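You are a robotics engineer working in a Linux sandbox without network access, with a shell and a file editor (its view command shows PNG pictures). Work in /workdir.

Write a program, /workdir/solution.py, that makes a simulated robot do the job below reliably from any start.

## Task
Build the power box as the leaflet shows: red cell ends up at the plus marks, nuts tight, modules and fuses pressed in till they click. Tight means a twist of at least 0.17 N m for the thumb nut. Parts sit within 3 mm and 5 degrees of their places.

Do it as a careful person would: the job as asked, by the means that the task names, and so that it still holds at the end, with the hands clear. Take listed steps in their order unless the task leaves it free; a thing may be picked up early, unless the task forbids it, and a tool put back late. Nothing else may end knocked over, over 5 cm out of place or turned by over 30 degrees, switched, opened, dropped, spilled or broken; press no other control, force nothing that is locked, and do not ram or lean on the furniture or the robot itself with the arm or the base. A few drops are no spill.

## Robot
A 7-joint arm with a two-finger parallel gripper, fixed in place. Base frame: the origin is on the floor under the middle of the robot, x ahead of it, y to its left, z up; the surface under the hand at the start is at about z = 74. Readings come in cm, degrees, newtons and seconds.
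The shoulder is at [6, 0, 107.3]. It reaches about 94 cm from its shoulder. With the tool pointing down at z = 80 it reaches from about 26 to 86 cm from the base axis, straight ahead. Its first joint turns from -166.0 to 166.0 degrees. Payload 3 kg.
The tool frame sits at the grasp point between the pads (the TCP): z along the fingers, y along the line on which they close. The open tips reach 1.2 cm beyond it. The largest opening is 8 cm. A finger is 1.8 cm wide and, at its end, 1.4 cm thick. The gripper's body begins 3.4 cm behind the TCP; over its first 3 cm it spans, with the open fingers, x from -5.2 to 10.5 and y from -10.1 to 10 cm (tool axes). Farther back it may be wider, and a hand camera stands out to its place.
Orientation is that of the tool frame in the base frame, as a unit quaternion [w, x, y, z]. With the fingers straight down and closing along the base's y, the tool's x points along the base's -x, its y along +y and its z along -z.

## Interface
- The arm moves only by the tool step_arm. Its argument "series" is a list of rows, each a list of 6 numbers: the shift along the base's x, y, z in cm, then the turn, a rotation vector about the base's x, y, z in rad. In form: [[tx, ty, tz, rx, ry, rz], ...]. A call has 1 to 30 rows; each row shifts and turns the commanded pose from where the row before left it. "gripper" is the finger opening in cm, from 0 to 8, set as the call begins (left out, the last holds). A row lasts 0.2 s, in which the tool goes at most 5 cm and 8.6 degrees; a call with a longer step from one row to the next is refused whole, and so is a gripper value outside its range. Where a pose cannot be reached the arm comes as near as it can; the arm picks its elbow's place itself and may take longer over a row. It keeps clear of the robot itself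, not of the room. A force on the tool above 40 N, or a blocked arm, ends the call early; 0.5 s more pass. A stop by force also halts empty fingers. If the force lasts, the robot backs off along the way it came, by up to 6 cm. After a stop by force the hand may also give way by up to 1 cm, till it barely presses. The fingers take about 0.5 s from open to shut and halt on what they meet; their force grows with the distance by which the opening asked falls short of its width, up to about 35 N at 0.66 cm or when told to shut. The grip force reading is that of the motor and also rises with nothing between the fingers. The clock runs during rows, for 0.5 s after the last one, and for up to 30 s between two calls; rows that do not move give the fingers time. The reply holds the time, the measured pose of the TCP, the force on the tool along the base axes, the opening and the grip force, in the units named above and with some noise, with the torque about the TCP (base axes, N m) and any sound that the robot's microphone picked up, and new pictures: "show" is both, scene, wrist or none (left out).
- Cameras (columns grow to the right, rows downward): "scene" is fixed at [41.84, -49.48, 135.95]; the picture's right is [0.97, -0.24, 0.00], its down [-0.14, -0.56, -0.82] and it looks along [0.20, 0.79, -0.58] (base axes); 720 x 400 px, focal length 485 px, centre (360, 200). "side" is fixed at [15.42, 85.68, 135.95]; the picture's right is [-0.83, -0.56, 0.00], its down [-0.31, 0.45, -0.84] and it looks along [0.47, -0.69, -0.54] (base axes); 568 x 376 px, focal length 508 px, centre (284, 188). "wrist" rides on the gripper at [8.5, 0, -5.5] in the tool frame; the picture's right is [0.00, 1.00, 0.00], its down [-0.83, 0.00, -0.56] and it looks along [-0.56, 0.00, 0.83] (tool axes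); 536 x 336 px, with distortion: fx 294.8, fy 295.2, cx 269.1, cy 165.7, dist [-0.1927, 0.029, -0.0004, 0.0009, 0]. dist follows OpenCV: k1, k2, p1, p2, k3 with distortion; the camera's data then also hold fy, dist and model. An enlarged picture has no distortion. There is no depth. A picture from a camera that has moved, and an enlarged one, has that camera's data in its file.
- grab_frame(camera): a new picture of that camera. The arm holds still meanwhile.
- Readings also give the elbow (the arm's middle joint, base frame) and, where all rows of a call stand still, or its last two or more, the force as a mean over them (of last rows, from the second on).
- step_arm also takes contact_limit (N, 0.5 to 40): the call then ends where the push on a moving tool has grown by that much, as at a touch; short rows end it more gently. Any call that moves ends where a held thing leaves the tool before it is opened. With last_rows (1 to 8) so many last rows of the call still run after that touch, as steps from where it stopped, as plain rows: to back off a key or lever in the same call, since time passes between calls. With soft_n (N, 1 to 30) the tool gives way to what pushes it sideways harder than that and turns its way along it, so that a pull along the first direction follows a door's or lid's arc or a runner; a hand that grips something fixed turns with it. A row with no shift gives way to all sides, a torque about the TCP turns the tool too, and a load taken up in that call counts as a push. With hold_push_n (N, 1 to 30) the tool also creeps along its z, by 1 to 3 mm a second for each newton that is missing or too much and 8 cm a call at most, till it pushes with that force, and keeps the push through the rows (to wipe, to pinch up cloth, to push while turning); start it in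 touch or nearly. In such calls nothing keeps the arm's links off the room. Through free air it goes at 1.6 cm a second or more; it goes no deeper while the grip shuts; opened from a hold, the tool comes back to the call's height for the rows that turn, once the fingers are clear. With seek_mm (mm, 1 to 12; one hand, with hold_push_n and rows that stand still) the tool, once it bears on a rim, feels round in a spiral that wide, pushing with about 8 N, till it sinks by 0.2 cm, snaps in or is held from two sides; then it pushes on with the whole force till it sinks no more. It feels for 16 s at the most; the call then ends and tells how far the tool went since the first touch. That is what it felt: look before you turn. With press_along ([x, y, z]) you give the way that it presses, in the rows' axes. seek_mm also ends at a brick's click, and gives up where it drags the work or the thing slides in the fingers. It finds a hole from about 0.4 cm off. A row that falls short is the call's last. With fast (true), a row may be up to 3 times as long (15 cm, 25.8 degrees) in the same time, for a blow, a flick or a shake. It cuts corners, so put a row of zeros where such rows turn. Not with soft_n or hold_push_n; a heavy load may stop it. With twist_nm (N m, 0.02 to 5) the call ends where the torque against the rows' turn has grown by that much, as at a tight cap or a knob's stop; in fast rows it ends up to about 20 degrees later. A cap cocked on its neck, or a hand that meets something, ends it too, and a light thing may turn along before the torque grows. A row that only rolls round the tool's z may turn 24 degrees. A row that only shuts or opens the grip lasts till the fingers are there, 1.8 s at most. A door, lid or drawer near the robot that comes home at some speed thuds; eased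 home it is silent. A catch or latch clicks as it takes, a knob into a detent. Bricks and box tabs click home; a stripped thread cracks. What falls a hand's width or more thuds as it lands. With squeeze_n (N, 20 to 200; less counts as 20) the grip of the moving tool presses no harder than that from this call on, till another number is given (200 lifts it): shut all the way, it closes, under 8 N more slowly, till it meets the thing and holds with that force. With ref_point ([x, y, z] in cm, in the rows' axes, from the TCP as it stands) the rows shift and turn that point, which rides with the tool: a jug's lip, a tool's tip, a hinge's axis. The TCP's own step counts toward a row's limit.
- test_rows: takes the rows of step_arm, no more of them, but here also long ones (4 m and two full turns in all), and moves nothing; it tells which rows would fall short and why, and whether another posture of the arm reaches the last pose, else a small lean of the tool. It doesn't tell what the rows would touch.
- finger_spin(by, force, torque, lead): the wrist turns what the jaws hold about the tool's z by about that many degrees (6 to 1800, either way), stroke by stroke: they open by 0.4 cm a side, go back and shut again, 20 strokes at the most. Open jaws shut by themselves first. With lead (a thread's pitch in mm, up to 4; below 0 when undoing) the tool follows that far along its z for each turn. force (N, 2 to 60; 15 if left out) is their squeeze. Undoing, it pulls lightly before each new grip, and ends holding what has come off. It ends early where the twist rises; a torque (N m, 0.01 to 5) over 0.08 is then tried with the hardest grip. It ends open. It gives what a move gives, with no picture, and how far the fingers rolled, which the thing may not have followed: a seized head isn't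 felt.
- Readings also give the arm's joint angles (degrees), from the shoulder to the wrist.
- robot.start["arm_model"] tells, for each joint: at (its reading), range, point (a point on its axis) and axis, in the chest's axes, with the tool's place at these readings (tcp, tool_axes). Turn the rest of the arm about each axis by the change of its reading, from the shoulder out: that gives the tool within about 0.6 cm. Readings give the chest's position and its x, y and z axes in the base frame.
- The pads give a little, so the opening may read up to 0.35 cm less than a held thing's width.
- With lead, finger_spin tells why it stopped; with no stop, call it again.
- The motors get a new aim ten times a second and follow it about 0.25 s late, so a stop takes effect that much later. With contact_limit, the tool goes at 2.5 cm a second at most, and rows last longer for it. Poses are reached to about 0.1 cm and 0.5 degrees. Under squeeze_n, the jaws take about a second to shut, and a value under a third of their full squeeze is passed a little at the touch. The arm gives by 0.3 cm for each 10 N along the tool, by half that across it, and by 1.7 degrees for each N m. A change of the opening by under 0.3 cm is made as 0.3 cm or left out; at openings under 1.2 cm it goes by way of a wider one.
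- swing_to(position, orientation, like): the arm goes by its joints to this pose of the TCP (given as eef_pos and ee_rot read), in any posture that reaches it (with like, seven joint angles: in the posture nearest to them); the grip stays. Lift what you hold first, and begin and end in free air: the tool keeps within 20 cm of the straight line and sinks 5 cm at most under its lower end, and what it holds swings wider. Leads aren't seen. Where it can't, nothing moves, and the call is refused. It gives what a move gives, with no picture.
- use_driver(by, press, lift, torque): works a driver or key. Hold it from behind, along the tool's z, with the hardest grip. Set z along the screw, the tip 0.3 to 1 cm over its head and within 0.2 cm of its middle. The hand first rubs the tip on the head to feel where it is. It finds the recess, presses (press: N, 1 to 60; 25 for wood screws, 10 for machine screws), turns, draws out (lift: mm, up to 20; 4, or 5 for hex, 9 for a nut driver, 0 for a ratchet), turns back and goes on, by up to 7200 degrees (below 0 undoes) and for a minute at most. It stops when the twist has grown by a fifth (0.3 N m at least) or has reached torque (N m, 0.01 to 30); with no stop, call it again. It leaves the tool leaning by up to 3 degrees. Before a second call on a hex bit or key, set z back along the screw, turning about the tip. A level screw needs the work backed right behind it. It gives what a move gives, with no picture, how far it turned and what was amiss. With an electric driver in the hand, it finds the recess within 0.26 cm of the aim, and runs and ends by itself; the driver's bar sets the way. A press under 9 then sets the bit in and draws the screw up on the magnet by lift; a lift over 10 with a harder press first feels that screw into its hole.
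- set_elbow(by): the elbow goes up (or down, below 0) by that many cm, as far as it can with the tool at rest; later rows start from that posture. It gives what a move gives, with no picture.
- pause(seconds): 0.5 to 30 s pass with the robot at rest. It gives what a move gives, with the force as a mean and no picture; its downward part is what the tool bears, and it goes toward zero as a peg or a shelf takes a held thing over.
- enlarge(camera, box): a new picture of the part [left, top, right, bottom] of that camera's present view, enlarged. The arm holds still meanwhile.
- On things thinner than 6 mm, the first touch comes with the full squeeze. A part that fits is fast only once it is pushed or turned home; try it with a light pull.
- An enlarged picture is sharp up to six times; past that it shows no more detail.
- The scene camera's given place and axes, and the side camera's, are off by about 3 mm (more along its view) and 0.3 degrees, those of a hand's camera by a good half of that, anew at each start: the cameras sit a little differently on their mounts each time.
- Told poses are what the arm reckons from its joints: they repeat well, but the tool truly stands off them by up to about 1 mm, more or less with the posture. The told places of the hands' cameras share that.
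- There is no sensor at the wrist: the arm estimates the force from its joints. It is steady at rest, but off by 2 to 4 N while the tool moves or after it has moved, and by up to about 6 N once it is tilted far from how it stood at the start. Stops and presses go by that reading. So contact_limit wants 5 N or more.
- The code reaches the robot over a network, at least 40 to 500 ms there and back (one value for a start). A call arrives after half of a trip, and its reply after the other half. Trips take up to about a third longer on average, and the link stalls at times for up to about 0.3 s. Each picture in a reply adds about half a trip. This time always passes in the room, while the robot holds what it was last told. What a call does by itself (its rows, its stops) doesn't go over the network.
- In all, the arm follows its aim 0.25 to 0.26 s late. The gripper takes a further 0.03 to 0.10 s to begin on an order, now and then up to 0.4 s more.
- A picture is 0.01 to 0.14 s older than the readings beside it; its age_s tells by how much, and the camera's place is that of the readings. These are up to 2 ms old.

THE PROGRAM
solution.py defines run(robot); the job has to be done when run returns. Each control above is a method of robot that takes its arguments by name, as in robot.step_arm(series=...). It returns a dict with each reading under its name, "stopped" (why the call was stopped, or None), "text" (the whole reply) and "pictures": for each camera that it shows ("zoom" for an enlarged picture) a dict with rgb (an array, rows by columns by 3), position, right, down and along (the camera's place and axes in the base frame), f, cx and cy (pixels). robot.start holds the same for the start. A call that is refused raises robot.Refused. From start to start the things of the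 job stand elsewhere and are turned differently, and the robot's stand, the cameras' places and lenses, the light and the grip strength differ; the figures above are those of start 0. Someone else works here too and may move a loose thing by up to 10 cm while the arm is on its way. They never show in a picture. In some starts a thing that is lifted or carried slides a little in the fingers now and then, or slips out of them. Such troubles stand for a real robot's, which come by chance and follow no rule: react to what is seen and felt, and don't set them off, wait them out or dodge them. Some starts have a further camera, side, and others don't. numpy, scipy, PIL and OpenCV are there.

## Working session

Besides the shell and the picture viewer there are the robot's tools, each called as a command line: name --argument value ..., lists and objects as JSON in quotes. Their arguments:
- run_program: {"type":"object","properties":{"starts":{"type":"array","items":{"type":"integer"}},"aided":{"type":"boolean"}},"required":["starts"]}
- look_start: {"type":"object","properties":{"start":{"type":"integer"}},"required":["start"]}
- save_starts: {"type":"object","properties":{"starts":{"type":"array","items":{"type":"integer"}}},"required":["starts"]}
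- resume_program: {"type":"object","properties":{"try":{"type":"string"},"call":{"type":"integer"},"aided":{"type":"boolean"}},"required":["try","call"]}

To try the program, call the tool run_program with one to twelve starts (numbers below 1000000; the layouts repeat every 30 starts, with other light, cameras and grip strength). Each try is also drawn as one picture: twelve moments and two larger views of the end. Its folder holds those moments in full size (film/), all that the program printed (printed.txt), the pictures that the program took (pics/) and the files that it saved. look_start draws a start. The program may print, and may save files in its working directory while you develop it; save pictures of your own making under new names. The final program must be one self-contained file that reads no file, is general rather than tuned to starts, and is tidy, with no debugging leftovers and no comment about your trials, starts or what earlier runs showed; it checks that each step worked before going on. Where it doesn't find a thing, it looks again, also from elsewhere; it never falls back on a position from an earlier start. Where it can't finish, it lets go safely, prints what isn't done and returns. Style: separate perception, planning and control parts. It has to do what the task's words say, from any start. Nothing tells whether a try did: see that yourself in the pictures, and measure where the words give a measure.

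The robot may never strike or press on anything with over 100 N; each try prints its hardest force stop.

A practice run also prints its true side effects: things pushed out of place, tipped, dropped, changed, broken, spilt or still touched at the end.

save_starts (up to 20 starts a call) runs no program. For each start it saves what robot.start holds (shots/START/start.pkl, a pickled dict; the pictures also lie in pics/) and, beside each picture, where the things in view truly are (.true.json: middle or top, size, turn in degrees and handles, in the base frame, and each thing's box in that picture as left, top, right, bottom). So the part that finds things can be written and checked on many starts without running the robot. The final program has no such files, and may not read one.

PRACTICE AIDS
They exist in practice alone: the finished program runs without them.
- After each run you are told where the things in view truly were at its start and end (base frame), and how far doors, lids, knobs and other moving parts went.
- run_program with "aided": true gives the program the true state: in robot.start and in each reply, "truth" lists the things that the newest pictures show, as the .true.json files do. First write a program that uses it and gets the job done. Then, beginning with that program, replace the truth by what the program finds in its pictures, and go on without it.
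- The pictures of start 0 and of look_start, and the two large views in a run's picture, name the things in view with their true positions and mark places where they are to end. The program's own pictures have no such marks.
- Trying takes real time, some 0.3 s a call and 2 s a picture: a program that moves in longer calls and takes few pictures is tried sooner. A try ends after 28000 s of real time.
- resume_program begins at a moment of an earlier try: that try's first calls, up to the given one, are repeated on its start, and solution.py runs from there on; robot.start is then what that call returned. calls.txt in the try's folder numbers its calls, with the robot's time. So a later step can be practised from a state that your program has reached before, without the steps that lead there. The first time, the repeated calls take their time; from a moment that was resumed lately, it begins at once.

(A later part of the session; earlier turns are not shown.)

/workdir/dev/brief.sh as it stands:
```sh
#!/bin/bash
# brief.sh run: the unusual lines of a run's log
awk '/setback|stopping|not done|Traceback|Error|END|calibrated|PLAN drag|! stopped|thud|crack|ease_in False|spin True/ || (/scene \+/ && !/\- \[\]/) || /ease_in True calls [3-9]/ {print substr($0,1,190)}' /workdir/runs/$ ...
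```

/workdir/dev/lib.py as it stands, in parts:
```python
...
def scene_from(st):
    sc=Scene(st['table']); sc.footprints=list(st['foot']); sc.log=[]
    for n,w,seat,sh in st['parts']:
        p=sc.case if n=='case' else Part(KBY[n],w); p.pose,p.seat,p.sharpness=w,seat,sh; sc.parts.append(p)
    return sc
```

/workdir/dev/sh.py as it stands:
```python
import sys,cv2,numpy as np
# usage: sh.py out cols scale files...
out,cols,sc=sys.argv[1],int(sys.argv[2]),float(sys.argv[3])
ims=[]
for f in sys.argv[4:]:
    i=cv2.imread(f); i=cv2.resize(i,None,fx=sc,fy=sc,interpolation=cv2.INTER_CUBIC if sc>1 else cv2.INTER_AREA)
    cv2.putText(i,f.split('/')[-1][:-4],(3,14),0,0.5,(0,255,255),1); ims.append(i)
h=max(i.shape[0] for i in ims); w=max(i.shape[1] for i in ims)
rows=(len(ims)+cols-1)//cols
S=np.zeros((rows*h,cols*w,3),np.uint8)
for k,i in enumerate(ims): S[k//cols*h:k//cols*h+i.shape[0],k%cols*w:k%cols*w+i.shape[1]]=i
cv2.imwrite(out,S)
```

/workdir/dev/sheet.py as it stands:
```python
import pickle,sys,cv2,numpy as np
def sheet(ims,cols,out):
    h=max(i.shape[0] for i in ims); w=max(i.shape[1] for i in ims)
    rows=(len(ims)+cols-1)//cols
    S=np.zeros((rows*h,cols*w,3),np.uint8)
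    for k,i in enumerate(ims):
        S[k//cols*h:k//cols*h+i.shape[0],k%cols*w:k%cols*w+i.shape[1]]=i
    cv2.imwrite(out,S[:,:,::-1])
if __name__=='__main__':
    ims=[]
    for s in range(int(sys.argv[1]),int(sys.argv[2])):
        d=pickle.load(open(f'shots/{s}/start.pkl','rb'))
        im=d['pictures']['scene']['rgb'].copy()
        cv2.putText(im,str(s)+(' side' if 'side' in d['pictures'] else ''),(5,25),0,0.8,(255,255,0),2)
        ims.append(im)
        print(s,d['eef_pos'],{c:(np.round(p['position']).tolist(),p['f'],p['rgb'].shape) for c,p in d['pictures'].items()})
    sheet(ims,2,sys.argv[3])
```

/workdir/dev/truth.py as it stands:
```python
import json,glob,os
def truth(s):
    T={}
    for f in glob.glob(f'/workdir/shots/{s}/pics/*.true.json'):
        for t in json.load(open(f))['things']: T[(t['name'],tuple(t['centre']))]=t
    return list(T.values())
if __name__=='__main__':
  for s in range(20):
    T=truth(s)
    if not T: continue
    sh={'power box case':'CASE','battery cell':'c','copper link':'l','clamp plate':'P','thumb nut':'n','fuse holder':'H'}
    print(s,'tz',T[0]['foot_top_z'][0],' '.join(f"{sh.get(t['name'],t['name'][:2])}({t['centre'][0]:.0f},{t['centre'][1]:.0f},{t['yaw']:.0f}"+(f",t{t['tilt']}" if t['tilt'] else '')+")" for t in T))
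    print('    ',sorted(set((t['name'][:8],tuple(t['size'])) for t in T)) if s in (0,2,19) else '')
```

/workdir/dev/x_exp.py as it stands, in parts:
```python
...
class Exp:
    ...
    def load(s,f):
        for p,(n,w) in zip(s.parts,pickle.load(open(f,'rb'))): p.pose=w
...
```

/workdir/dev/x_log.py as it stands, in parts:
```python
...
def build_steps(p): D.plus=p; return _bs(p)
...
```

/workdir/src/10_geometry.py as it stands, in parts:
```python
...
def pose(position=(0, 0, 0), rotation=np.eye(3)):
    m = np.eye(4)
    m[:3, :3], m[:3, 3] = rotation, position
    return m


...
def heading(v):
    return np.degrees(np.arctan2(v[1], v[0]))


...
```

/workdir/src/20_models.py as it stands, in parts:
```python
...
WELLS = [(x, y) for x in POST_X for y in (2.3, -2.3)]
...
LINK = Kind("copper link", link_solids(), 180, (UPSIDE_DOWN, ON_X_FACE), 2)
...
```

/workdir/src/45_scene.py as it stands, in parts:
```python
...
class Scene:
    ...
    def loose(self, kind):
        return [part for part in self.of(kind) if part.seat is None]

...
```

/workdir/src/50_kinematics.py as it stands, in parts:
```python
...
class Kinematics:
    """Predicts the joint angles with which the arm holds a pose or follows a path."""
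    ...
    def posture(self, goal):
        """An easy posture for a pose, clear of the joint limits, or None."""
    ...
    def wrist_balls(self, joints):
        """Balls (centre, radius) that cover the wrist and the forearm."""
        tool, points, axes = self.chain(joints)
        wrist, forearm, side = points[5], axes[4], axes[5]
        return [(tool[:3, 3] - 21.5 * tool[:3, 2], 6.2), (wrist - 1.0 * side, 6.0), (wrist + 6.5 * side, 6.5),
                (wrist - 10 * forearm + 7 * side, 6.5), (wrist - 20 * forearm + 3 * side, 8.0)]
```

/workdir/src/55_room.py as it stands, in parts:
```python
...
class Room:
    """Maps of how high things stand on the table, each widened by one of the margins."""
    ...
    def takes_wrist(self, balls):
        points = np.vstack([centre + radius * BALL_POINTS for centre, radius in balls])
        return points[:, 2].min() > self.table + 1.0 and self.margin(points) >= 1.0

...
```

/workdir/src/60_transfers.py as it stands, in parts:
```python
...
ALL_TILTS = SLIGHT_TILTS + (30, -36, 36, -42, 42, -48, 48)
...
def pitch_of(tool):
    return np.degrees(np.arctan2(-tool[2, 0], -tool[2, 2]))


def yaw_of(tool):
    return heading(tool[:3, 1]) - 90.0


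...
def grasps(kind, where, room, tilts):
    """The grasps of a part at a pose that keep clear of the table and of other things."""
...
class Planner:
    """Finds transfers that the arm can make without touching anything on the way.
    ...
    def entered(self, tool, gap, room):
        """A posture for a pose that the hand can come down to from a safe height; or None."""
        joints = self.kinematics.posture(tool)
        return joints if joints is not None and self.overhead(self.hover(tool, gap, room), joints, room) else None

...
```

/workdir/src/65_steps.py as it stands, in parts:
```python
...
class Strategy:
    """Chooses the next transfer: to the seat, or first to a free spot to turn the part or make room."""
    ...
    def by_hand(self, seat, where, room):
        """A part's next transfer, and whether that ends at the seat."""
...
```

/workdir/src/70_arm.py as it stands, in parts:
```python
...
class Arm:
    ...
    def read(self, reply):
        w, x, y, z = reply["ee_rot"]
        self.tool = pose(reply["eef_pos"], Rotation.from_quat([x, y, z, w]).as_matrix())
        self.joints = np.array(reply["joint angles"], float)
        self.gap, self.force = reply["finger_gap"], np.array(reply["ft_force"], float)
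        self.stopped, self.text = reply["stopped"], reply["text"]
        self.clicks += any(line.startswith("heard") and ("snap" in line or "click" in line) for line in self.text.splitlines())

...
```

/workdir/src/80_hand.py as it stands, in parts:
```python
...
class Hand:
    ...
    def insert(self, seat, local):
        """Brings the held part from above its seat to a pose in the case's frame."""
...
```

run_program --starts '[1,2,3,4]' --aided true

```text
start 1: the program ran to its end; ended at 463 s after 199 calls; force stops 0; side effects: none; picture: runs/029_start1/film.png
truly, at the start (base frame, cm): 
truly, at the end (base frame, cm): power box case middle [75.9, 17.2, 79.8], turned -86.0 degrees; battery cell middle [72.9, 25.6, 79.0], turned -28.0 degrees; battery cell middle [77.5, 26.0, 79.0], turned 63.0 degrees; battery cell middle [73.3, 20.0, 79.0], turned -137.0 degrees; battery cell middle [77.9, 20.4, 79.0], turned 17.0 degrees; copper link middle [87.4, 23.7, 74.6], turned -11.0 degrees; copper link middle [75.3, 25.8, 83.1], turned 94.0 degrees; clamp plate middle [59.3, -6.5, 74.5], turned 54.0 degrees; thumb nut middle [64.7, 20.1, 74.8], turned 156.0 degrees; thumb nut middle [59.0, 20.3, 74.8], turned 56.0 degrees; yellow fuse middle [70.3, -7.1, 76.1], turned -83.0 degrees; green fuse middle [81.2, -18.9, 74.4], turned -154.0 degrees; orange fuse middle [82.0, -0.4, 74.4], turned -43.0 degrees; usb module middle [88.5, -13.0, 76.0], turned 62.0 degrees; lamp module middle [84.0, -6.9, 76.0], turned 4.0 degrees; power box leaflet middle [107.1, 10.8, 87.3], turned -87.0 degrees
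and cannot get at the copper link
setback: the hand cannot get at the copper link
[144 290s] PLAN copper link [63.4, 8.1, 74.7] HOME yaw -203>-266 pitch -0>0 w 2.8 open 4.8 level 14 true-est [0.06, -0.09, -0.09] tilt 0/0 dyaw -0
[147 303s]  hover corr [0.1, 0.02] [[0.67, 1.0, 1.0]] true-est [-0.03, -0.04, -0.09] tilt 0/0 dyaw -0
[150 308s]  gap 2.75 [-0.3, 0.3, -0.4]
[152 312s]  hold: nominal true-est [-0.0, -0.05, -0.01] tilt 1/0 dyaw -0
[152 312s]     tight [-0.01, 0.02, 0.01] [0.1, -0.6, -0.1] sup 0.93 true-est [0.01, -0.07, -0.02] tilt 1/1 dyaw -0
[152 312s]    case [0.0, -0.13, 0.03] sup 1.0 true-est [0.05, 0.06, -0.02] tilt 0/0 dyaw -0
[153 316s]  ease_in True calls 1 [0.06, 0.0, -0.03] [-0.1, -0.1, 3.9]
[156 318s]    case [0.08, 0.04, 0.04] sup 0.96 true-est [-0.02, 0.01, -0.02] tilt 0/0 dyaw -0
[156 318s]  inspect [-0.03, 0.48] sup 0.82 true-est [-0.02, 0.05, -0.06] tilt 0/0 dyaw 0
in place: a copper link
setback: the hand cannot get at the copper link
setback: the hand cannot get at the copper link
setback: the hand cannot get at the copper link
setback: the hand cannot get at the copper link
setback: the hand cannot get at the copper link
setback: the hand cannot get at the copper link
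setback: the hand cannot get at the copper link
setback: the hand cannot get at the copper link
setback: the hand cannot get at the copper link
setback: the hand cannot get at the copper link
[179 392s]  scene + [('leaflet', [105.0, 11.0, 87.0])] - [('leaflet', [105.0, 11.0, 87.0])]
[179 392s]        confirm leaflet [97.7, 10.2, 74.2] 1 [0.0, -0.01, 0.3, 0.53, 0.0, 0.0]
[179 392s]        leaflet [111.2, 22.5, 74.2] 1 [8.53, 0.22, 0.35, 0.1, 0.0, 0.07]
[179 392s]        leaflet [97.7, 10.7, 74.2] 1 [43.76, 0.57, 0.32, 0.43, 0.0, 0.11]
setback: the hand cannot get at the copper link
setback: the hand cannot get at the copper link
setback: the hand cannot get at the copper link
setback: the hand cannot get at the copper link
setback: the hand cannot get at the copper link
setback: the hand cannot get at the copper link
setback: the hand cannot get at the copper link
setback: the hand cannot get at the copper link
setback: the hand cannot get at the copper link
setback: the hand cannot get at the copper link
setback: the hand cannot get at the copper link
stopping: gave up on a copper link
not done: a copper link, the clamp plate, a thumb nut, a thumb nut, the usb module, the lamp module, the yellow fuse, the green fuse, the orange fuse
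[199 463s] END real 473 cpu 154

start 2: the program ran to its end; ended at 2731 s after 1115 calls; force stops 0; side effects: none; picture: runs/029_start2/film.png
truly, at the start (base frame, cm): power box case middle [66.0, 5.5, 79.8], turned -91.0 degrees; battery cell middle [66.9, 23.2, 77.5], turned 10.0 degrees; battery cell middle [80.5, 22.3, 75.6], turned 12.0 degrees; battery cell middle [74.7, 22.1, 77.5], turned -85.0 degrees; battery cell middle [60.4, 32.7, 77.5], turned -20.0 degrees; copper link middle [47.4, 20.3, 74.6], turned -78.0 degrees; copper link middle [74.2, 38.9, 74.6], turned 164.0 degrees; clamp plate middle [47.6, 2.6, 74.5], turned -84.0 degrees; thumb nut middle [46.3, 13.8, 74.8], turned -81.0 degrees; thumb nut middle [54.2, 10.1, 74.8], turned 79.0 degrees; yellow fuse middle [54.9, -15.9, 74.4], turned 19.0 degrees; green fuse middle [56.1, -32.9, 74.4], turned 144.0 degrees; orange fuse middle [70.2, -15.2, 74.4], turned -6.0 degrees; usb module middle [71.5, -24.0, 76.0], turned 159.0 degrees; lamp module middle [80.4, -11.9, 76.0], turned 166.0 degrees
truly, at the end (base frame, cm): power box case middle [66.0, 5.5, 79.8], turned -91.0 degrees; battery cell middle [64.0, 14.1, 79.0], turned 10.0 degrees; battery cell middle [63.8, 8.5, 79.0], turned 173.0 degrees; battery cell middle [68.5, 14.0, 79.0], turned -85.0 degrees; battery cell middle [68.4, 8.5, 79.0], turned -36.0 degrees; copper link middle [66.2, 14.2, 83.1], turned -91.0 degrees; copper link middle [66.1, 8.5, 83.1], turned 89.0 degrees; clamp plate middle [66.2, 11.3, 84.3], turned -91.0 degrees; thumb nut middle [64.7, 9.5, 85.6], turned 78.0 degrees; thumb nut middle [66.2, 14.1, 85.6], turned 51.0 degrees; yellow fuse middle [54.9, -15.9, 74.4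], turned 19.0 degrees; green fuse middle [56.1, -32.9, 74.4], turned 144.0 degrees; orange fuse middle [70.2, -15.2, 74.4], turned -6.0 degrees; usb module middle [71.5, -24.0, 76.0], turned 159.0 degrees; lamp module middle [80.4, -11.9, 76.0], turned 166.0 degrees; fuse holder middle [63.0, -18.5, 75.1], turned -90.0 degrees
-31.9, 74.1] 1 [0.62, 0.25, 0.62, 0.33, 0.0, 0.03]
[947 2394s]        green fuse [57.0, -33.2, 74.1] 1 [0.5, 0.2, 0.67, 0.33, 0.0, 0.02]
[957 2411s]  scene + [('green fuse', [56.0, -33.0, 75.0])] - [('green fuse', [56.0, -33.0, 75.0])]
[957 2411s]        confirm green fuse [55.1, -34.6, 74.5] 0 [0.0, 0.41, 1.0, 0.38, 0.0, 0.0]
[957 2411s]        green fuse [54.7, -31.8, 74.5] 0 [5.9, 0.82, 1.0, 1.0, 0.39, -0.0]
[957 2411s]        green fuse [54.7, -31.8, 74.5] 0 [5.9, 0.82, 1.0, 0.86, 0.39, -0.0]
[957 2411s]        green fuse [56.1, -32.9, 74.1] 1 [4.59, 0.92, 1.0, 0.65, 0.01, 0.01]
[957 2411s]        green fuse [56.1, -32.9, 74.1] 1 [4.59, 0.92, 1.0, 0.65, 0.01, 0.01]
[957 2411s]        green fuse [56.1, -32.9, 74.1] 1 [4.56, 0.91, 1.0, 0.65, 0.01, 0.01]
[971 2442s]  scene + [] - [('green fuse', [56.0, -33.0, 75.0])]
[971 2442s]        confirm green fuse [54.7, -31.9, 74.5] 0 [0.0, -0.96, 1.0, 0.29, 0.0, 0.0]
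setback: a part is nowhere to be seen
[981 2461s]  scene + [('green fuse', [56.0, -33.0, 75.0])] - []
[1007 2514s]  scene + [] - [('green fuse', [56.0, -33.0, 75.0])]
[1007 2514s]        confirm green fuse [54.7, -31.9, 74.5] 0 [0.0, -0.95, 1.0, 0.29, 0.0, 0.0]
setback: a part is nowhere to be seen
[1017 2533s]  scene + [('green fuse', [56.0, -33.0, 75.0])] - []
[1043 2585s]  scene + [] - [('green fuse', [56.0, -33.0, 75.0])]
[1043 2585s]        confirm green fuse [54.7, -31.8, 74.5] 0 [0.0, -0.96, 1.0, 0.29, 0.0, 0.0]
setback: a part is nowhere to be seen
[1053 2605s]  scene + [('green fuse', [56.0, -33.0, 75.0])] - []
[1079 2658s]  scene + [] - [('green fuse', [56.0, -33.0, 75.0])]
[1079 2658s]        confirm green fuse [54.7, -31.9, 74.5] 0 [0.0, -0.95, 1.0, 0.29, 0.0, 0.0]
setback: a part is nowhere to be seen
[1089 2676s]  scene + [('green fuse', [56.0, -33.0, 75.0])] - []
[1091 2680s]  scene + [] - [('green fuse', [56.0, -33.0, 75.0])]
[1091 2680s]        confirm green fuse [54.7, -31.9, 74.5] 0 [0.0, -0.07, 0.73, 0.71, 0.0, 0.0]
[1091 2680s]        green fuse [57.0, -31.9, 74.1] 1 [0.45, 0.16, 0.68, 0.5, 0.0, 0.02]
[1101 2699s]  scene + [('green fuse', [56.0, -33.0, 75.0])] - []
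[1115 2730s]  scene + [] - [('green fuse', [56.0, -33.0, 75.0])]
[1115 2730s]        confirm green fuse [54.7, -31.8, 74.5] 0 [0.0, -0.97, 1.0, 0.29, 0.0, 0.0]
setback: a part is nowhere to be seen
stopping: gave up on a thumb nut
not done: a thumb nut, the usb module, the lamp module, the yellow fuse, the green fuse, the orange fuse
[1115 2730s] END real 2300 cpu 377

start 3: the program ran to its end; ended at 1220 s after 491 calls; force stops 1, the hardest at 40 N; side effects: none; picture: runs/029_start3/film.png
truly, at the start (base frame, cm): 
truly, at the end (base frame, cm): power box case middle [66.0, -15.0, 79.8], turned -90.0 degrees; battery cell middle [63.7, -6.4, 79.0], turned -8.0 degrees; battery cell middle [68.2, -6.4, 79.0], turned -67.0 degrees; battery cell middle [63.7, -12.0, 79.0], turned 60.0 degrees; battery cell middle [68.2, -12.0, 79.0], turned -22.0 degrees; copper link middle [65.9, -6.4, 83.1], turned -89.0 degrees; copper link middle [66.0, -12.0, 83.1], turned 92.0 degrees; clamp plate middle [66.0, -9.1, 84.3], turned 91.0 degrees; thumb nut middle [66.0, -12.0, 85.6], turned -92.0 degrees; thumb nut middle [65.9, -6.4, 85.6], turned 65.0 degrees; yellow fuse middle [62.5, -17.8, 78.2], turned -90.0 degrees; green fuse middle [62.5, -21.3, 78.2], turned -90.0 degrees; orange fuse middle [62.5, -24.8, 78.2], turned -89.0 degrees; usb module middle [69.0, -18.7, 77.5], turned -89.0 degrees; lamp module middle [69.0, -24.1, 77.5], turned 69.0 degrees; fuse holder middle [63.0, -38.5, 75.1], turned -90.0 degrees
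7, 0.14, 0.04, 0.06] [0.9, -1.8, 1.4]
[427 1098s] PLAN yellow fuse [51.8, -30.1, 75.7] HOME yaw 60>-270 pitch 12>12 w 2.9 open 4.9 level 9 true-est [0.09, -0.11, -0.03] tilt 0/0 dyaw -0
[430 1107s]  hover corr [0.07, 0.23] [[0.94, 1.0, 1.0]] true-est [0.08, -0.03, -0.03] tilt 0/0 dyaw 0
[433 1113s]  gap 2.82 [1.1, -2.3, 2.4]
[435 1116s]  hold: nominal true-est [0.02, 0.02, 0.06] tilt 0/0 dyaw -0
[435 1116s]     tight [-0.01, -0.01, 0.0] [-0.0, 0.5, 0.1] sup 0.74 true-est [0.03, 0.03, 0.05] tilt 0/0 dyaw -0
[435 1116s]     slid [-0.04, -0.02, 0.03] [0.1, 1.1, 0.0] sup 0.74 true-est [0.07, 0.04, 0.02] tilt 0/1 dyaw -0
[435 1116s]    case [-0.21, -0.08, 0.08] sup 0.99 true-est [0.05, -0.05, -0.0] tilt 0/0 dyaw -0
[436 1119s]  ease_in True calls 1 [0.04, -0.05, 0.01] [2.1, -1.7, 6.1]
[446 1138s]    ! heard: snap
[448 1140s]  press 0.0 [-5.2, 2.0, 13.5] clicks 1
in place: the yellow fuse
[452 1143s] PLAN green fuse [53.9, -46.8, 74.5] stage [54.0, -48.0] yaw -42>-120 pitch 30>-60 w 2.9 open 4.9 level 5 true-est [0.01, -0.06, -0.08] tilt 90/90 dyaw 0
[455 1153s]  hover corr [0.09, 0.14] [[0.88, 1.0, 1.0]] true-est [-0.0, -0.14, -0.08] tilt 90/90 dyaw 0
[458 1159s]  gap 2.81 [3.0, -1.0, 2.4]
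[460 1164s]  hold: nominal true-est [0.04, 0.06, 0.08] tilt 1/0 dyaw 0
[460 1164s]     tight [-0.03, 0.02, 0.08] [0.3, -1.3, -0.2] sup 0.53 true-est [0.07, 0.04, 0.01] tilt 1/1 dyaw -0
[460 1164s]     slid [-0.07, 0.02, 0.18] [0.2, 0.5, -0.2] sup 1.0 true-est [0.11, 0.04, -0.09] tilt 1/1 dyaw -0
[462 1168s]  release: tool-goal [0.0, 0.07, -0.15, -0.14, 0.31, 0.17] [0.7, -2.0, 0.4]
[468 1175s] PLAN green fuse [53.9, -47.9, 75.7] HOME yaw 61>-270 pitch -0>0 w 2.9 open 4.9 level 10 true-est [-0.01, -0.06, -0.03] tilt 0/0 dyaw -1
[471 1184s]  hover corr [0.06, 0.61] [[0.9, 1.0, 1.0]] true-est [-0.03, -0.0, -0.03] tilt 0/0 dyaw -0
[474 1190s]  gap 2.82 [2.4, -2.3, 3.4]
[477 1194s]  hold: nominal true-est [0.02, -0.02, 0.04] tilt 0/0 dyaw -0
[477 1194s]     tight [-0.04, 0.0, 0.04] [-0.0, -0.3, -0.1] sup 0.8 true-est [0.06, -0.02, -0.0] tilt 0/0 dyaw -0
[477 1194s]     slid [-0.11, -0.0, 0.1] [-0.0, 0.6, -0.0] sup 0.77 true-est [0.12, -0.02, -0.06] tilt 0/0 dyaw -0
[477 1194s]    case [-0.0, 0.01, 0.07] sup 1.0 true-est [0.05, -0.07, -0.0] tilt 0/0 dyaw -0
[478 1197s]  ease_in True calls 1 [0.02, 0.01, 0.08] [1.8, 0.2, 7.5]
[488 1217s]    ! heard: snap
[490 1219s]  press 0.0 [-3.3, 1.1, 15.0] clicks 1
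in place: the green fuse
the power box is built
[491 1220s] END real 1209 cpu 49

start 4: the program ran to its end; ended at 1123 s after 452 calls; force stops 1, the hardest at 40 N; side effects: none; picture: runs/029_start4/film.png
truly, at the start (base frame, cm): power box case middle [66.8, 14.9, 79.8], turned -88.0 degrees; battery cell middle [71.8, 31.7, 77.5], turned 7.0 degrees; battery cell middle [81.9, 31.6, 75.6], turned 149.0 degrees; battery cell middle [57.5, 34.7, 75.6], turned 20.0 degrees; battery cell middle [58.8, 44.0, 77.5], turned -3.0 degrees; copper link middle [50.3, 27.0, 74.6], turned 97.0 degrees; copper link middle [79.3, 20.2, 74.6], turned 73.0 degrees; clamp plate middle [51.9, 0.0, 74.5], turned 8.0 degrees; thumb nut middle [52.9, 8.1, 74.8], turned 13.0 degrees; thumb nut middle [51.0, 18.7, 74.8], turned -66.0 degrees; yellow fuse middle [73.7, -11.2, 74.4], turned 162.0 degrees; green fuse middle [57.6, -18.4, 74.4], turned -85.0 degrees; orange fuse middle [71.0, -2.8, 74.4], turned 158.0 degrees; usb module middle [83.0, -11.3, 76.0], turned -123.0 degrees; lamp module middle [76.8, -4.8, 76.0], turned 175.0 degrees
truly, at the end (base frame, cm): power box case middle [66.8, 14.9, 79.8], turned -87.0 degrees; battery cell middle [64.1, 23.4, 79.0], turned 40.0 degrees; battery cell middle [64.4, 17.9, 79.0], turned -50.0 degrees; battery cell middle [68.6, 23.6, 79.0], turned -63.0 degrees; battery cell middle [69.0, 18.0, 79.0], turned -32.0 degrees; copper link middle [66.6, 18.0, 83.1], turned 93.0 degrees; copper link middle [66.3, 23.4, 83.1], turned 93.0 degrees; clamp plate middle [66.5, 20.7, 84.3], turned 94.0 degrees; thumb nut middle [66.4, 23.5, 85.6], turned -83.0 degrees; thumb nut middle [66.6, 17.9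, 85.6], turned -59.0 degrees; yellow fuse middle [63.4, 11.9, 78.3], turned -87.0 degrees; green fuse middle [63.6, 8.4, 78.2], turned -87.0 degrees; orange fuse middle [63.8, 4.9, 78.2], turned 93.0 degrees; usb module middle [70.0, 11.3, 77.5], turned -88.0 degrees; lamp module middle [70.2, 5.9, 77.5], turned 177.0 degrees; fuse holder middle [63.0, -8.5, 75.1], turned -90.0 degrees
tilt 0/0 dyaw 0
[387 1013s]  hover corr [0.07, 0.58] [[0.96, 1.0, 1.0]] true-est [-0.08, 0.05, -0.09] tilt 0/0 dyaw 1
[390 1019s]  gap 2.81 [0.5, -0.6, 1.0]
[393 1023s]  hold: nominal true-est [-0.06, 0.07, 0.11] tilt 0/0 dyaw 0
[393 1023s]     tight [-0.01, -0.0, 0.03] [0.0, 0.3, 0.0] sup 0.76 true-est [-0.04, 0.07, 0.08] tilt 0/0 dyaw 0
[393 1023s]     slid [-0.06, -0.01, 0.06] [0.0, 1.4, -0.0] sup 0.79 true-est [0.01, 0.08, 0.05] tilt 0/1 dyaw 0
[393 1023s]    case [0.0, -0.04, -0.17] sup 0.97 true-est [-0.05, 0.09, -0.07] tilt 0/0 dyaw 0
[394 1026s]  ease_in True calls 1 [-0.02, 0.01, 0.08] [-2.1, 0.1, 4.5]
[404 1044s]    ! heard: snap
[405 1045s]  press 0.1 [-1.3, -0.6, 12.6] clicks 1
in place: the yellow fuse
[409 1048s] PLAN green fuse [57.7, -18.4, 74.5] stage [56.0, -20.0] yaw -85>-90 pitch 30>-60 w 2.9 open 4.9 level 5 true-est [-0.13, -0.01, -0.14] tilt 90/90 dyaw 0
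[412 1057s]  hover corr [0.13, 0.14] [[0.52, 1.0, 0.86]] true-est [-0.02, -0.09, -0.14] tilt 90/90 dyaw 0
[415 1063s]  gap 2.81 [1.9, -1.3, 2.3]
[417 1067s]  hold: nominal true-est [-0.05, -0.01, 0.16] tilt 0/0 dyaw -0
[417 1067s]     tight [0.1, -0.02, 0.04] [0.1, 0.3, -0.3] sup 0.54 true-est [-0.14, 0.01, 0.13] tilt 0/1 dyaw -0
[417 1067s]     slid [-0.08, 0.01, 0.17] [0.1, -0.1, -0.1] sup 1.0 true-est [0.03, -0.02, -0.01] tilt 0/0 dyaw -0
[419 1071s]  release: tool-goal [0.06, -0.14, -0.12, -0.16, 0.21, 0.06] [0.4, 0.5, 2.1]
[425 1077s] PLAN green fuse [56.1, -20.1, 75.8] HOME yaw 90>-267 pitch -0>0 w 2.9 open 4.9 level 10 true-est [-0.07, -0.03, -0.09] tilt 0/0 dyaw 0
[428 1086s]  hover corr [0.07, 0.32] [[0.79, 1.0, 1.0]] true-est [-0.06, 0.04, -0.09] tilt 0/0 dyaw 0
[431 1091s]  gap 2.81 [0.1, -2.3, -0.4]
[434 1097s]  hold: nominal true-est [-0.02, 0.04, 0.04] tilt 0/0 dyaw 1
[434 1097s]     tight [0.02, 0.02, 0.04] [0.1, -0.1, -0.2] sup 0.8 true-est [-0.04, 0.02, 0.0] tilt 0/0 dyaw 0
[434 1097s]     slid [-0.06, 0.01, 0.12] [0.1, 0.7, -0.1] sup 0.79 true-est [0.04, 0.03, -0.07] tilt 0/1 dyaw 0
[434 1097s]    case [0.01, 0.02, 0.04] sup 1.0 true-est [-0.06, 0.07, -0.07] tilt 0/0 dyaw 0
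[436 1100s]  ease_in True calls 2 [-0.01, 0.04, -0.01] [-0.3, 0.7, 3.7]
[447 1119s]    ! heard: snap
[447 1119s]    ! stopped in row 1: the force on the tool passed its limit at 40 N (the readings are from after the stop); the commanded pose is now the measured one
[451 1122s]  press -0.0 [-6.7, -0.6, 14.9] clicks 1
in place: the green fuse
the power box is built
[452 1123s] END real 1158 cpu 49
```

```bash
cd /workdir && dev/brief.sh 029_start1 | uniq -c | head -20; grep -n "thumb nut" runs/029_start2/printed.txt | head; python3 - <<'EOF'
import sys; sys.path.insert(0,'dev')
from truth import truth
import numpy as np
for s in range(20):
    try:
        T=truth(s)
    except Exception as e: print(s,e); continue
    c=[t for t in T if t['name']=='power box case']
    far=sorted([(round(np.linalg.norm(t['centre'][:2])),t['name'][:6]) for t in T if 'leaflet' not in t['name']])[-3:]
    print(s,len(T),np.round(c[0]['centre'][:2]) if c else None,round(c[0]['yaw']) if c else None,far)
EOF
```

```text
      1 [11 15s] calibrated [(-8.6, 2.3), (-3.0, -2.3)] table 74.04 [-0.09, -0.06, -0.19, 0.08, -0.16, -0.17] sup 0.86 
     14 setback: the hand cannot get at the copper link
      1 [179 392s]  scene + [('leaflet', [105.0, 11.0, 87.0])] - [('leaflet', [105.0, 11.0, 87.0])]
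     11 setback: the hand cannot get at the copper link
      1 stopping: gave up on a copper link
      1 not done: a copper link, the clamp plate, a thumb nut, a thumb nut, the usb module, the lamp module, the yellow fuse, the green fuse, the orange fuse
      1 [199 463s] END real 473 cpu 154
5:[17 33s]  scene + [('copper link', [47.0, 20.0, 75.0]), ('thumb nut', [46.0, 14.0, 75.0]), ('thumb nut', [54.0, 10.0, 75.0])] - []
112:[206 471s] PLAN thumb nut [54.2, 10.1, 74.9] HOME yaw -15>-16 pitch -0>0 w 2.45 open 4.45 level 14 true-est [-0.01, -0.04, -0.13] tilt 0/0 dyaw 0
124:in place: a thumb nut
125:[224 665s] PLAN thumb nut [46.2, 13.8, 74.9] HOME yaw -195>-211 pitch -0>-0 w 2.45 open 4.45 level 14 true-est [0.07, -0.01, -0.13] tilt 0/0 dyaw 0
141:setback: a thumb nut is not in its place
306:stopping: gave up on a thumb nut
307:not done: a thumb nut, the usb module, the lamp module, the yellow fuse, the green fuse, the orange fuse
0 16 [66. 19.] -82 [(84, 'batter'), (86, 'batter'), (89, 'copper')]
1 0 None None []
2 15 [66.  6.] -91 [(81, 'lamp m'), (84, 'batter'), (84, 'copper')]
3 0 None None []
4 15 [67. 15.] -88 [(82, 'copper'), (84, 'usb mo'), (88, 'batter')]
5 16 [67. 19.] -92 [(80, 'green '), (85, 'batter'), (94, 'batter')]
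6 15 [77.  9.] -96 [(77, 'power '), (85, 'lamp m'), (86, 'batter')]
7 15 [69. 18.] -74 [(83, 'batter'), (88, 'batter'), (89, 'copper')]
8 16 [76.  8.] -90 [(80, 'green '), (84, 'batter'), (87, 'usb mo')]
9 0 None None []
10 16 [75. 11.] -92 [(82, 'green '), (86, 'usb mo'), (90, 'batter')]
11 15 [ 68. -13.] -92 [(83, 'green '), (84, 'copper'), (87, 'usb mo')]
12 15 [70.  6.] -171 [(83, 'batter'), (83, 'batter'), (83, 'usb mo')]
13 16 [69. 18.] 1 [(84, 'copper'), (90, 'usb mo'), (91, 'batter')]
14 0 None None []
15 0 None None []
16 15 [66.  8.] -90 [(81, 'batter'), (81, 'batter'), (82, 'usb mo')]
17 0 None None []
18 16 [77. 11.] 88 [(80, 'batter'), (83, 'yellow'), (88, 'batter')]
19 16 [67. 25.] -90 [(84, 'batter'), (84, 'copper'), (90, 'batter')]
```

View /workdir/runs/029_start1/film.png

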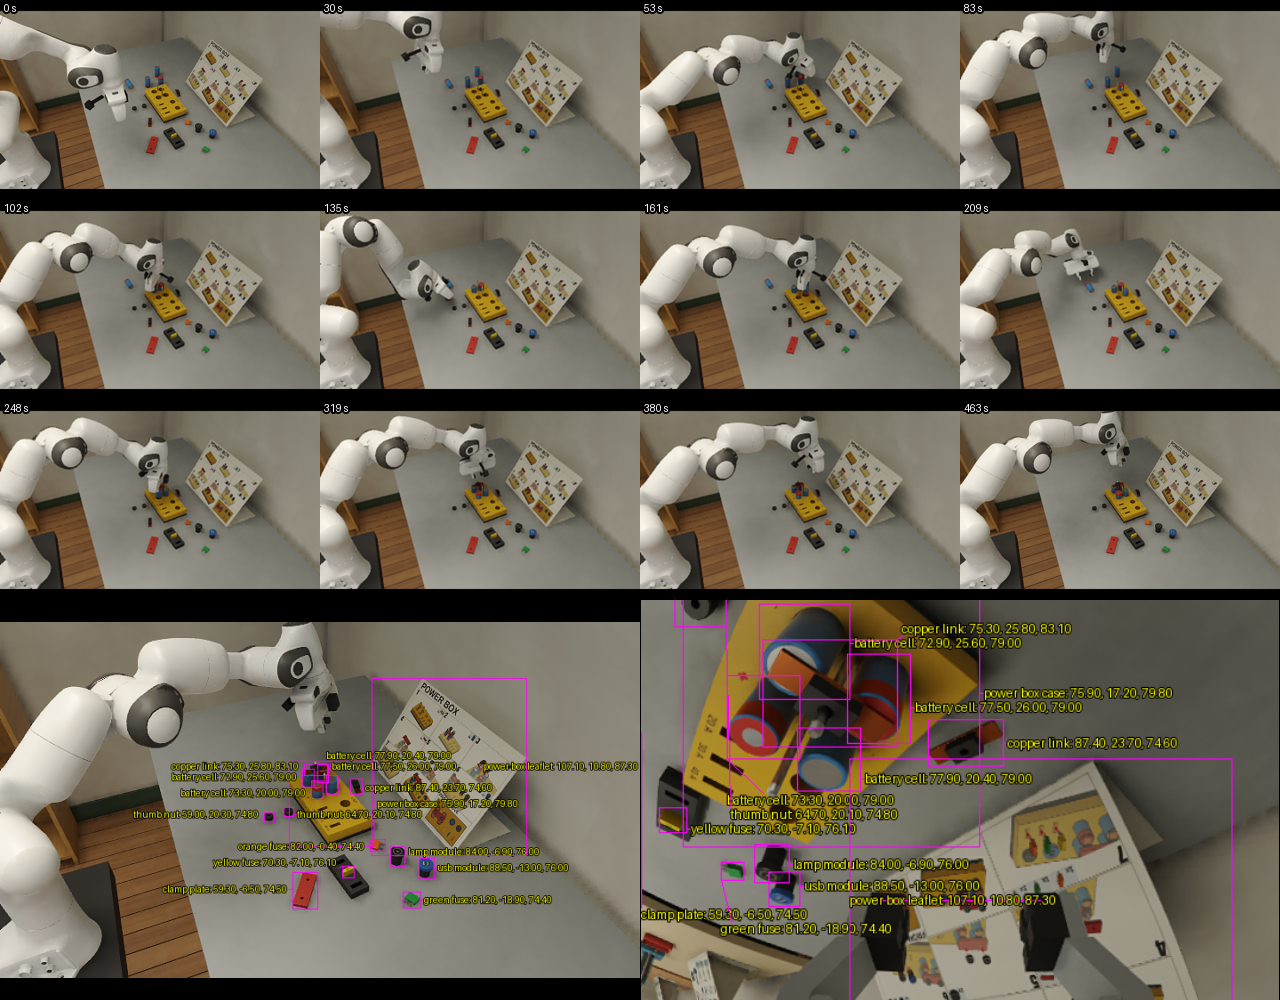

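```bash
cd /workdir && ls runs/029_start1/state* | head -8; grep -A12 "def scene_from" dev/lib.py; cat > /tmp/t1.py <<'EOF'
exec(open('/workdir/dev/t_strat.py').read().split("if __name__")[0])
st=pickle.load(open('/workdir/shots/0/start.pkl','rb')); P=Planner(Kinematics(st['arm_model'],np.array(st['chest position'])))
S=pickle.load(open(sorted(glob.glob('runs/029_start1/state*'))[-1],'rb'))
sc=scene_from(S); sc.footprints=S['foot']
p=sc.loose(LINK)[0]; print(p.middle, heading(p.pose[:3,0]))
for tag in ('built','bare'):
    if tag=='bare': sc.parts=[q for q in sc.parts if q.seat is None]
    room=Room(sc,p)
    for g in grasps(LINK,p.pose,room,ALL_TILTS):
        j=P.kinematics.posture(g.tool)
        print(tag,round(yaw_of(g.tool)),round(pitch_of(g.tool)),g.width,round(g.cost,1),None if j is None else (j.round(),room.takes_wrist(P.kinematics.wrist_balls(j)),P.entered(g.tool,g.opening,room) is not None))
    G=Strategy(P,sc); print(G.by_hand(build_steps(WELLS)[1][0],p.pose,room))
EOF
python3 /tmp/t1.py
```

```text
runs/029_start1/state0011.pkl
runs/029_start1/state0038.pkl
runs/029_start1/state0054.pkl
runs/029_start1/state0070.pkl
runs/029_start1/state0086.pkl
runs/029_start1/state0102.pkl
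runs/029_start1/state0117.pkl
runs/029_start1/state0133.pkl
def scene_from(st):
    sc=Scene(st['table']); sc.footprints=list(st['foot']); sc.log=[]
    for n,w,seat,sh in st['parts']:
        p=sc.case if n=='case' else Part(KBY[n],w); p.pose,p.seat,p.sharpness=w,seat,sh; sc.parts.append(p)
    return sc
[87.40699197 23.72652159 74.69330121] 168.77218416096665
built -191 0 2.8 4.0 None
(None, False)
bare -191 0 2.8 4.0 None
bare -11 0 2.8 4.0 None
(None, False)
```

```bash
cd /workdir && sed -n 125,160p runs/029_start2/printed.txt | cut -c1-220; ls runs/029_start2/v02[2-5]*
```

```text
[224 665s] PLAN thumb nut [46.2, 13.8, 74.9] HOME yaw -195>-211 pitch -0>-0 w 2.45 open 4.45 level 14 true-est [0.07, -0.01, -0.13] tilt 0/0 dyaw 0
[227 677s]  hover corr [0.15, 0.0] [[0.83, 1.0, 1.0]] true-est [-0.08, 0.0, -0.13] tilt 0/0 dyaw 0
[230 684s]  gap 2.18 [0.5, 1.1, -0.1]
[232 688s]  hold: nominal true-est [-0.5, 0.02, 1.3] tilt 26/1 dyaw 0
[232 688s]     tight [0.01, 0.0, 0.0] [0.0, -0.0, 0.0] sup 0.0 true-est [-0.51, 0.02, 1.3] tilt 26/1 dyaw 0
[232 688s]     slid [0.41, 0.01, 0.58] [0.0, 0.9, -0.0] sup 0.37 true-est [-0.91, 0.01, 0.71] tilt 26/0 dyaw 0
[232 688s]    case [0.08, -0.02, 0.17] sup 0.99 true-est [-0.07, 0.02, -0.06] tilt 0/0 dyaw -0
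[235 699s]    ! stopped in row 3: it sank and bears again, or is held from two sides; the commanded pose is now the measured one
[237 717s]    ! stopped in row 3: it sank and bears again, or is held from two sides; the commanded pose is now the measured one
[237 717s]  ease_in True calls 5 [-1.07, 0.33, -0.09] [2.0, -0.9, -1.4]
[238 767s]  spin False ['fingers rolled: 900.0'] [64.67, 9.06, 87.41] [0.8, 1.1, -2.3]
[239 827s]  spin False ['fingers rolled: 900.0'] [64.78, 9.24, 87.49] [-0.8, 0.3, -1.2]
[240 887s]  spin False ['fingers rolled: 900.0'] [64.76, 9.23, 87.62] [0.4, 0.3, -0.6]
[241 946s]  spin False ['fingers rolled: 900.0'] [64.76, 9.33, 87.55] [-0.3, -0.5, -0.1]
[242 1005s]  spin False ['fingers rolled: 900.0'] [64.68, 9.41, 87.56] [0.2, 0.4, -0.7]
[244 1006s]    case [-0.09, 0.05, -0.13] sup 0.87 true-est [0.02, -0.03, -0.06] tilt 0/0 dyaw -0
setback: a thumb nut is not in its place
[259 1032s]  scene + [('green fuse', [56.0, -33.0, 75.0])] - [('green fuse', [56.0, -33.0, 75.0])]
[259 1032s]        confirm green fuse [54.7, -31.9, 74.5] 0 [0.0, -0.02, 0.73, 0.69, 0.0, 0.0]
[259 1032s]        green fuse [55.1, -34.5, 74.5] 0 [0.65, 0.16, 0.58, 0.75, 0.02, -0.0]
[259 1032s]        green fuse [56.9, -31.9, 74.1] 1 [0.57, 0.22, 0.63, 0.58, 0.0, 0.03]
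[273 1064s]  scene + [('green fuse', [56.0, -33.0, 75.0])] - [('green fuse', [56.0, -33.0, 75.0])]
[273 1064s]        confirm green fuse [55.1, -34.6, 74.5] 0 [0.0, 0.38, 1.0, 0.36, 0.0, 0.0]
[273 1064s]        green fuse [54.7, -31.8, 74.5] 0 [6.14, 0.85, 1.0, 1.0, 0.38, -0.0]
[273 1064s]        green fuse [54.7, -31.8, 74.5] 0 [5.89, 0.83, 1.0, 0.86, 0.36, -0.0]
[273 1064s]        green fuse [56.1, -32.9, 74.1] 1 [4.62, 0.92, 1.0, 0.65, 0.0, 0.01]
[273 1064s]        green fuse [56.1, -32.9, 74.1] 1 [4.62, 0.92, 1.0, 0.65, 0.0, 0.01]
[287 1096s]  scene + [] - [('green fuse', [56.0, -33.0, 75.0])]
[287 1096s]        confirm green fuse [54.7, -31.8, 74.5] 0 [0.0, -0.94, 1.0, 0.29, 0.0, 0.0]
setback: a part is nowhere to be seen
[297 1115s]  scene + [('green fuse', [56.0, -33.0, 75.0])] - []
[299 1119s]  scene + [] - [('green fuse', [56.0, -33.0, 75.0])]
[299 1119s]        confirm green fuse [54.7, -31.8, 74.5] 0 [0.0, -0.01, 0.8, 0.71, 0.0, 0.0]
[299 1119s]        green fuse [57.0, -31.9, 74.1] 1 [0.53, 0.19, 0.68, 0.5, 0.0, 0.03]
[309 1138s]  scene + [('green fuse', [56.0, -33.0, 75.0])] - []
[323 1170s]  scene + [] - [('green fuse', [56.0, -33.0, 75.0])]
runs/029_start2/v0220_seated.jpg
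runs/029_start2/v0232_hold.jpg
runs/029_start2/v0259_scene.jpg
```

View /workdir/runs/029_start2/v0232_hold.jpg

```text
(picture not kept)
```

View /workdir/runs/029_start2/v0259_scene.jpg

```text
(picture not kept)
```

```bash
cd /workdir && head -12 runs/029_start1/printed.txt | cut -c1-330; grep -n "copper link" runs/029_start1/printed.txt | grep -v "cannot" | cut -c1-200 | head; ls shots/1 shots/1/pics; python3 - <<'EOF'
import pickle
for s in (0,1,6,8,10,18):
    st=pickle.load(open(f'/workdir/shots/{s}/start.pkl','rb')); print(s,st['chest position'],st['arm_model']['point'][0],st['arm_model']['point'][1],st['arm_model']['range'],st['eef_pos'])
EOF
```

```text
[2 3s]  scene + [('case', [76.0, 17.0, 80.0]), ('leaflet', [105.0, 11.0, 87.0])] - []
[11 15s] calibrated [(-8.6, 2.3), (-3.0, -2.3)] table 74.04 [-0.09, -0.06, -0.19, 0.08, -0.16, -0.17] sup 0.86 
[13 18s]  scene + [('fuse holder', [70.0, -7.0, 75.0]), ('cell', [63.0, 42.0, 76.0]), ('cell', [82.0, 44.0, 78.0]), ('lamp module', [84.0, -7.0, 76.0]), ('cell', [73.0, 37.0, 78.0]), ('thumb nut', [65.0, 20.0, 75.0]), ('thumb nut', [59.0, 20.0, 75.0]), ('orange fuse', [82.0, -0.0, 74.0]), ('usb module', [88.0, -13.0, 76.0]), ('c
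[19 30s]  scene + [('clamp plate', [59.0, -7.0, 75.0])] - []
[23 40s]  scene + [('green fuse', [81.0, -19.0, 74.0])] - []
[25 42s] PLAN cell [80.5, 34.1, 77.5] HOME yaw 30>-191 pitch 12>12 w 3.2 open 5.2 level 19 
[28 49s]  hover corr [0.09, 0.0] [[0.7, 0.97, 0.99], [0.57, 1.0, 0.97]] 
[31 56s]  gap 3.14 [0.8, -0.4, -0.8]
[34 66s]  hold: nominal 
[34 66s]     tight [-0.03, 0.01, 0.01] [0.1, -0.2, -0.1] sup 0.92 
[34 66s]    case [0.05, -0.01, 0.08] sup 0.9 
[35 69s]  ease_in True calls 1 [-0.03, 0.0, -0.22] [1.2, -1.3, -1.8]
3:[13 18s]  scene + [('fuse holder', [70.0, -7.0, 75.0]), ('cell', [63.0, 42.0, 76.0]), ('cell', [82.0, 44.0, 78.0]), ('lamp module', [84.0, -7.0, 76.0]), ('cell', [73.0, 37.0, 78.0]), ('thumb nut', [
73:[144 290s] PLAN copper link [63.4, 8.1, 74.7] HOME yaw -203>-266 pitch -0>0 w 2.8 open 4.8 level 14 true-est [0.06, -0.09, -0.09] tilt 0/0 dyaw -0
82:in place: a copper link
108:stopping: gave up on a copper link
109:not done: a copper link, the clamp plate, a thumb nut, a thumb nut, the usb module, the lamp module, the yellow fuse, the green fuse, the orange fuse
shots/1:
pics
start.pkl

shots/1/pics:
000_scene.json
000_scene.png
000_side.json
000_side.png
000_wrist.json
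000_wrist.png
0 [-0.0, 0.0, 107.3] [6.0, 0.0, 0.0] [6.0, 0.0, 0.0] [[-164.0, 164.0], [-99.0, 99.0], [-164.0, 164.0], [6.0, 174.0], [-164.0, 164.0], [-33.0, 179.0], [-209.0, 119.0]] [39.85, 10.03, 106.36]
1 [-0.01, -0.01, 107.3] [6.0, 0.0, 0.0] [6.0, 0.0, 0.0] [[-164.0, 164.0], [-99.0, 99.0], [-164.0, 164.0], [6.0, 174.0], [-164.0, 164.0], [-33.0, 179.0], [-209.0, 119.0]] [45.12, -3.65, 100.27]
6 [-0.0, -0.01, 107.3] [6.0, 0.0, 0.0] [6.0, 0.0, 0.0] [[-164.0, 164.0], [-99.0, 99.0], [-164.0, 164.0], [6.0, 174.0], [-164.0, 164.0], [-33.0, 179.0], [-209.0, 119.0]] [34.73, 33.88, 106.54]
8 [-0.01, -0.01, 107.29] [6.0, 0.0, 0.0] [6.0, 0.0, 0.0] [[-164.0, 164.0], [-99.0, 99.0], [-164.0, 164.0], [6.0, 174.0], [-164.0, 164.0], [-33.0, 179.0], [-209.0, 119.0]] [55.73, 2.74, 109.52]
10 [0.01, -0.0, 107.3] [6.0, 0.0, 0.0] [6.0, 0.0, 0.0] [[-164.0, 164.0], [-99.0, 99.0], [-164.0, 164.0], [6.0, 174.0], [-164.0, 164.0], [-33.0, 179.0], [-209.0, 119.0]] [47.06, -9.61, 105.77]
18 [0.01, 0.01, 107.3] [6.0, 0.0, 0.0] [6.0, 0.0, 0.0] [[-164.0, 164.0], [-99.0, 99.0], [-164.0, 164.0], [6.0, 174.0], [-164.0, 164.0], [-33.0, 179.0], [-209.0, 119.0]] [39.09, 3.49, 106.82]
```

```bash
cd /workdir && sed -n 3p runs/029_start1/printed.txt | cut -c300-700; python3 dev/sh.py view/a.png 2 1 shots/1/pics/000_scene.png shots/1/pics/000_side.png runs/029_start1/v0013_scene.jpg
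```

```text
ule', [88.0, -13.0, 76.0]), ('cell', [81.0, 34.0, 78.0]), ('copper link', [63.0, 8.0, 75.0]), ('yellow fuse', [70.0, -7.0, 76.0]), ('copper link', [87.0, 24.0, 75.0])] - []
```

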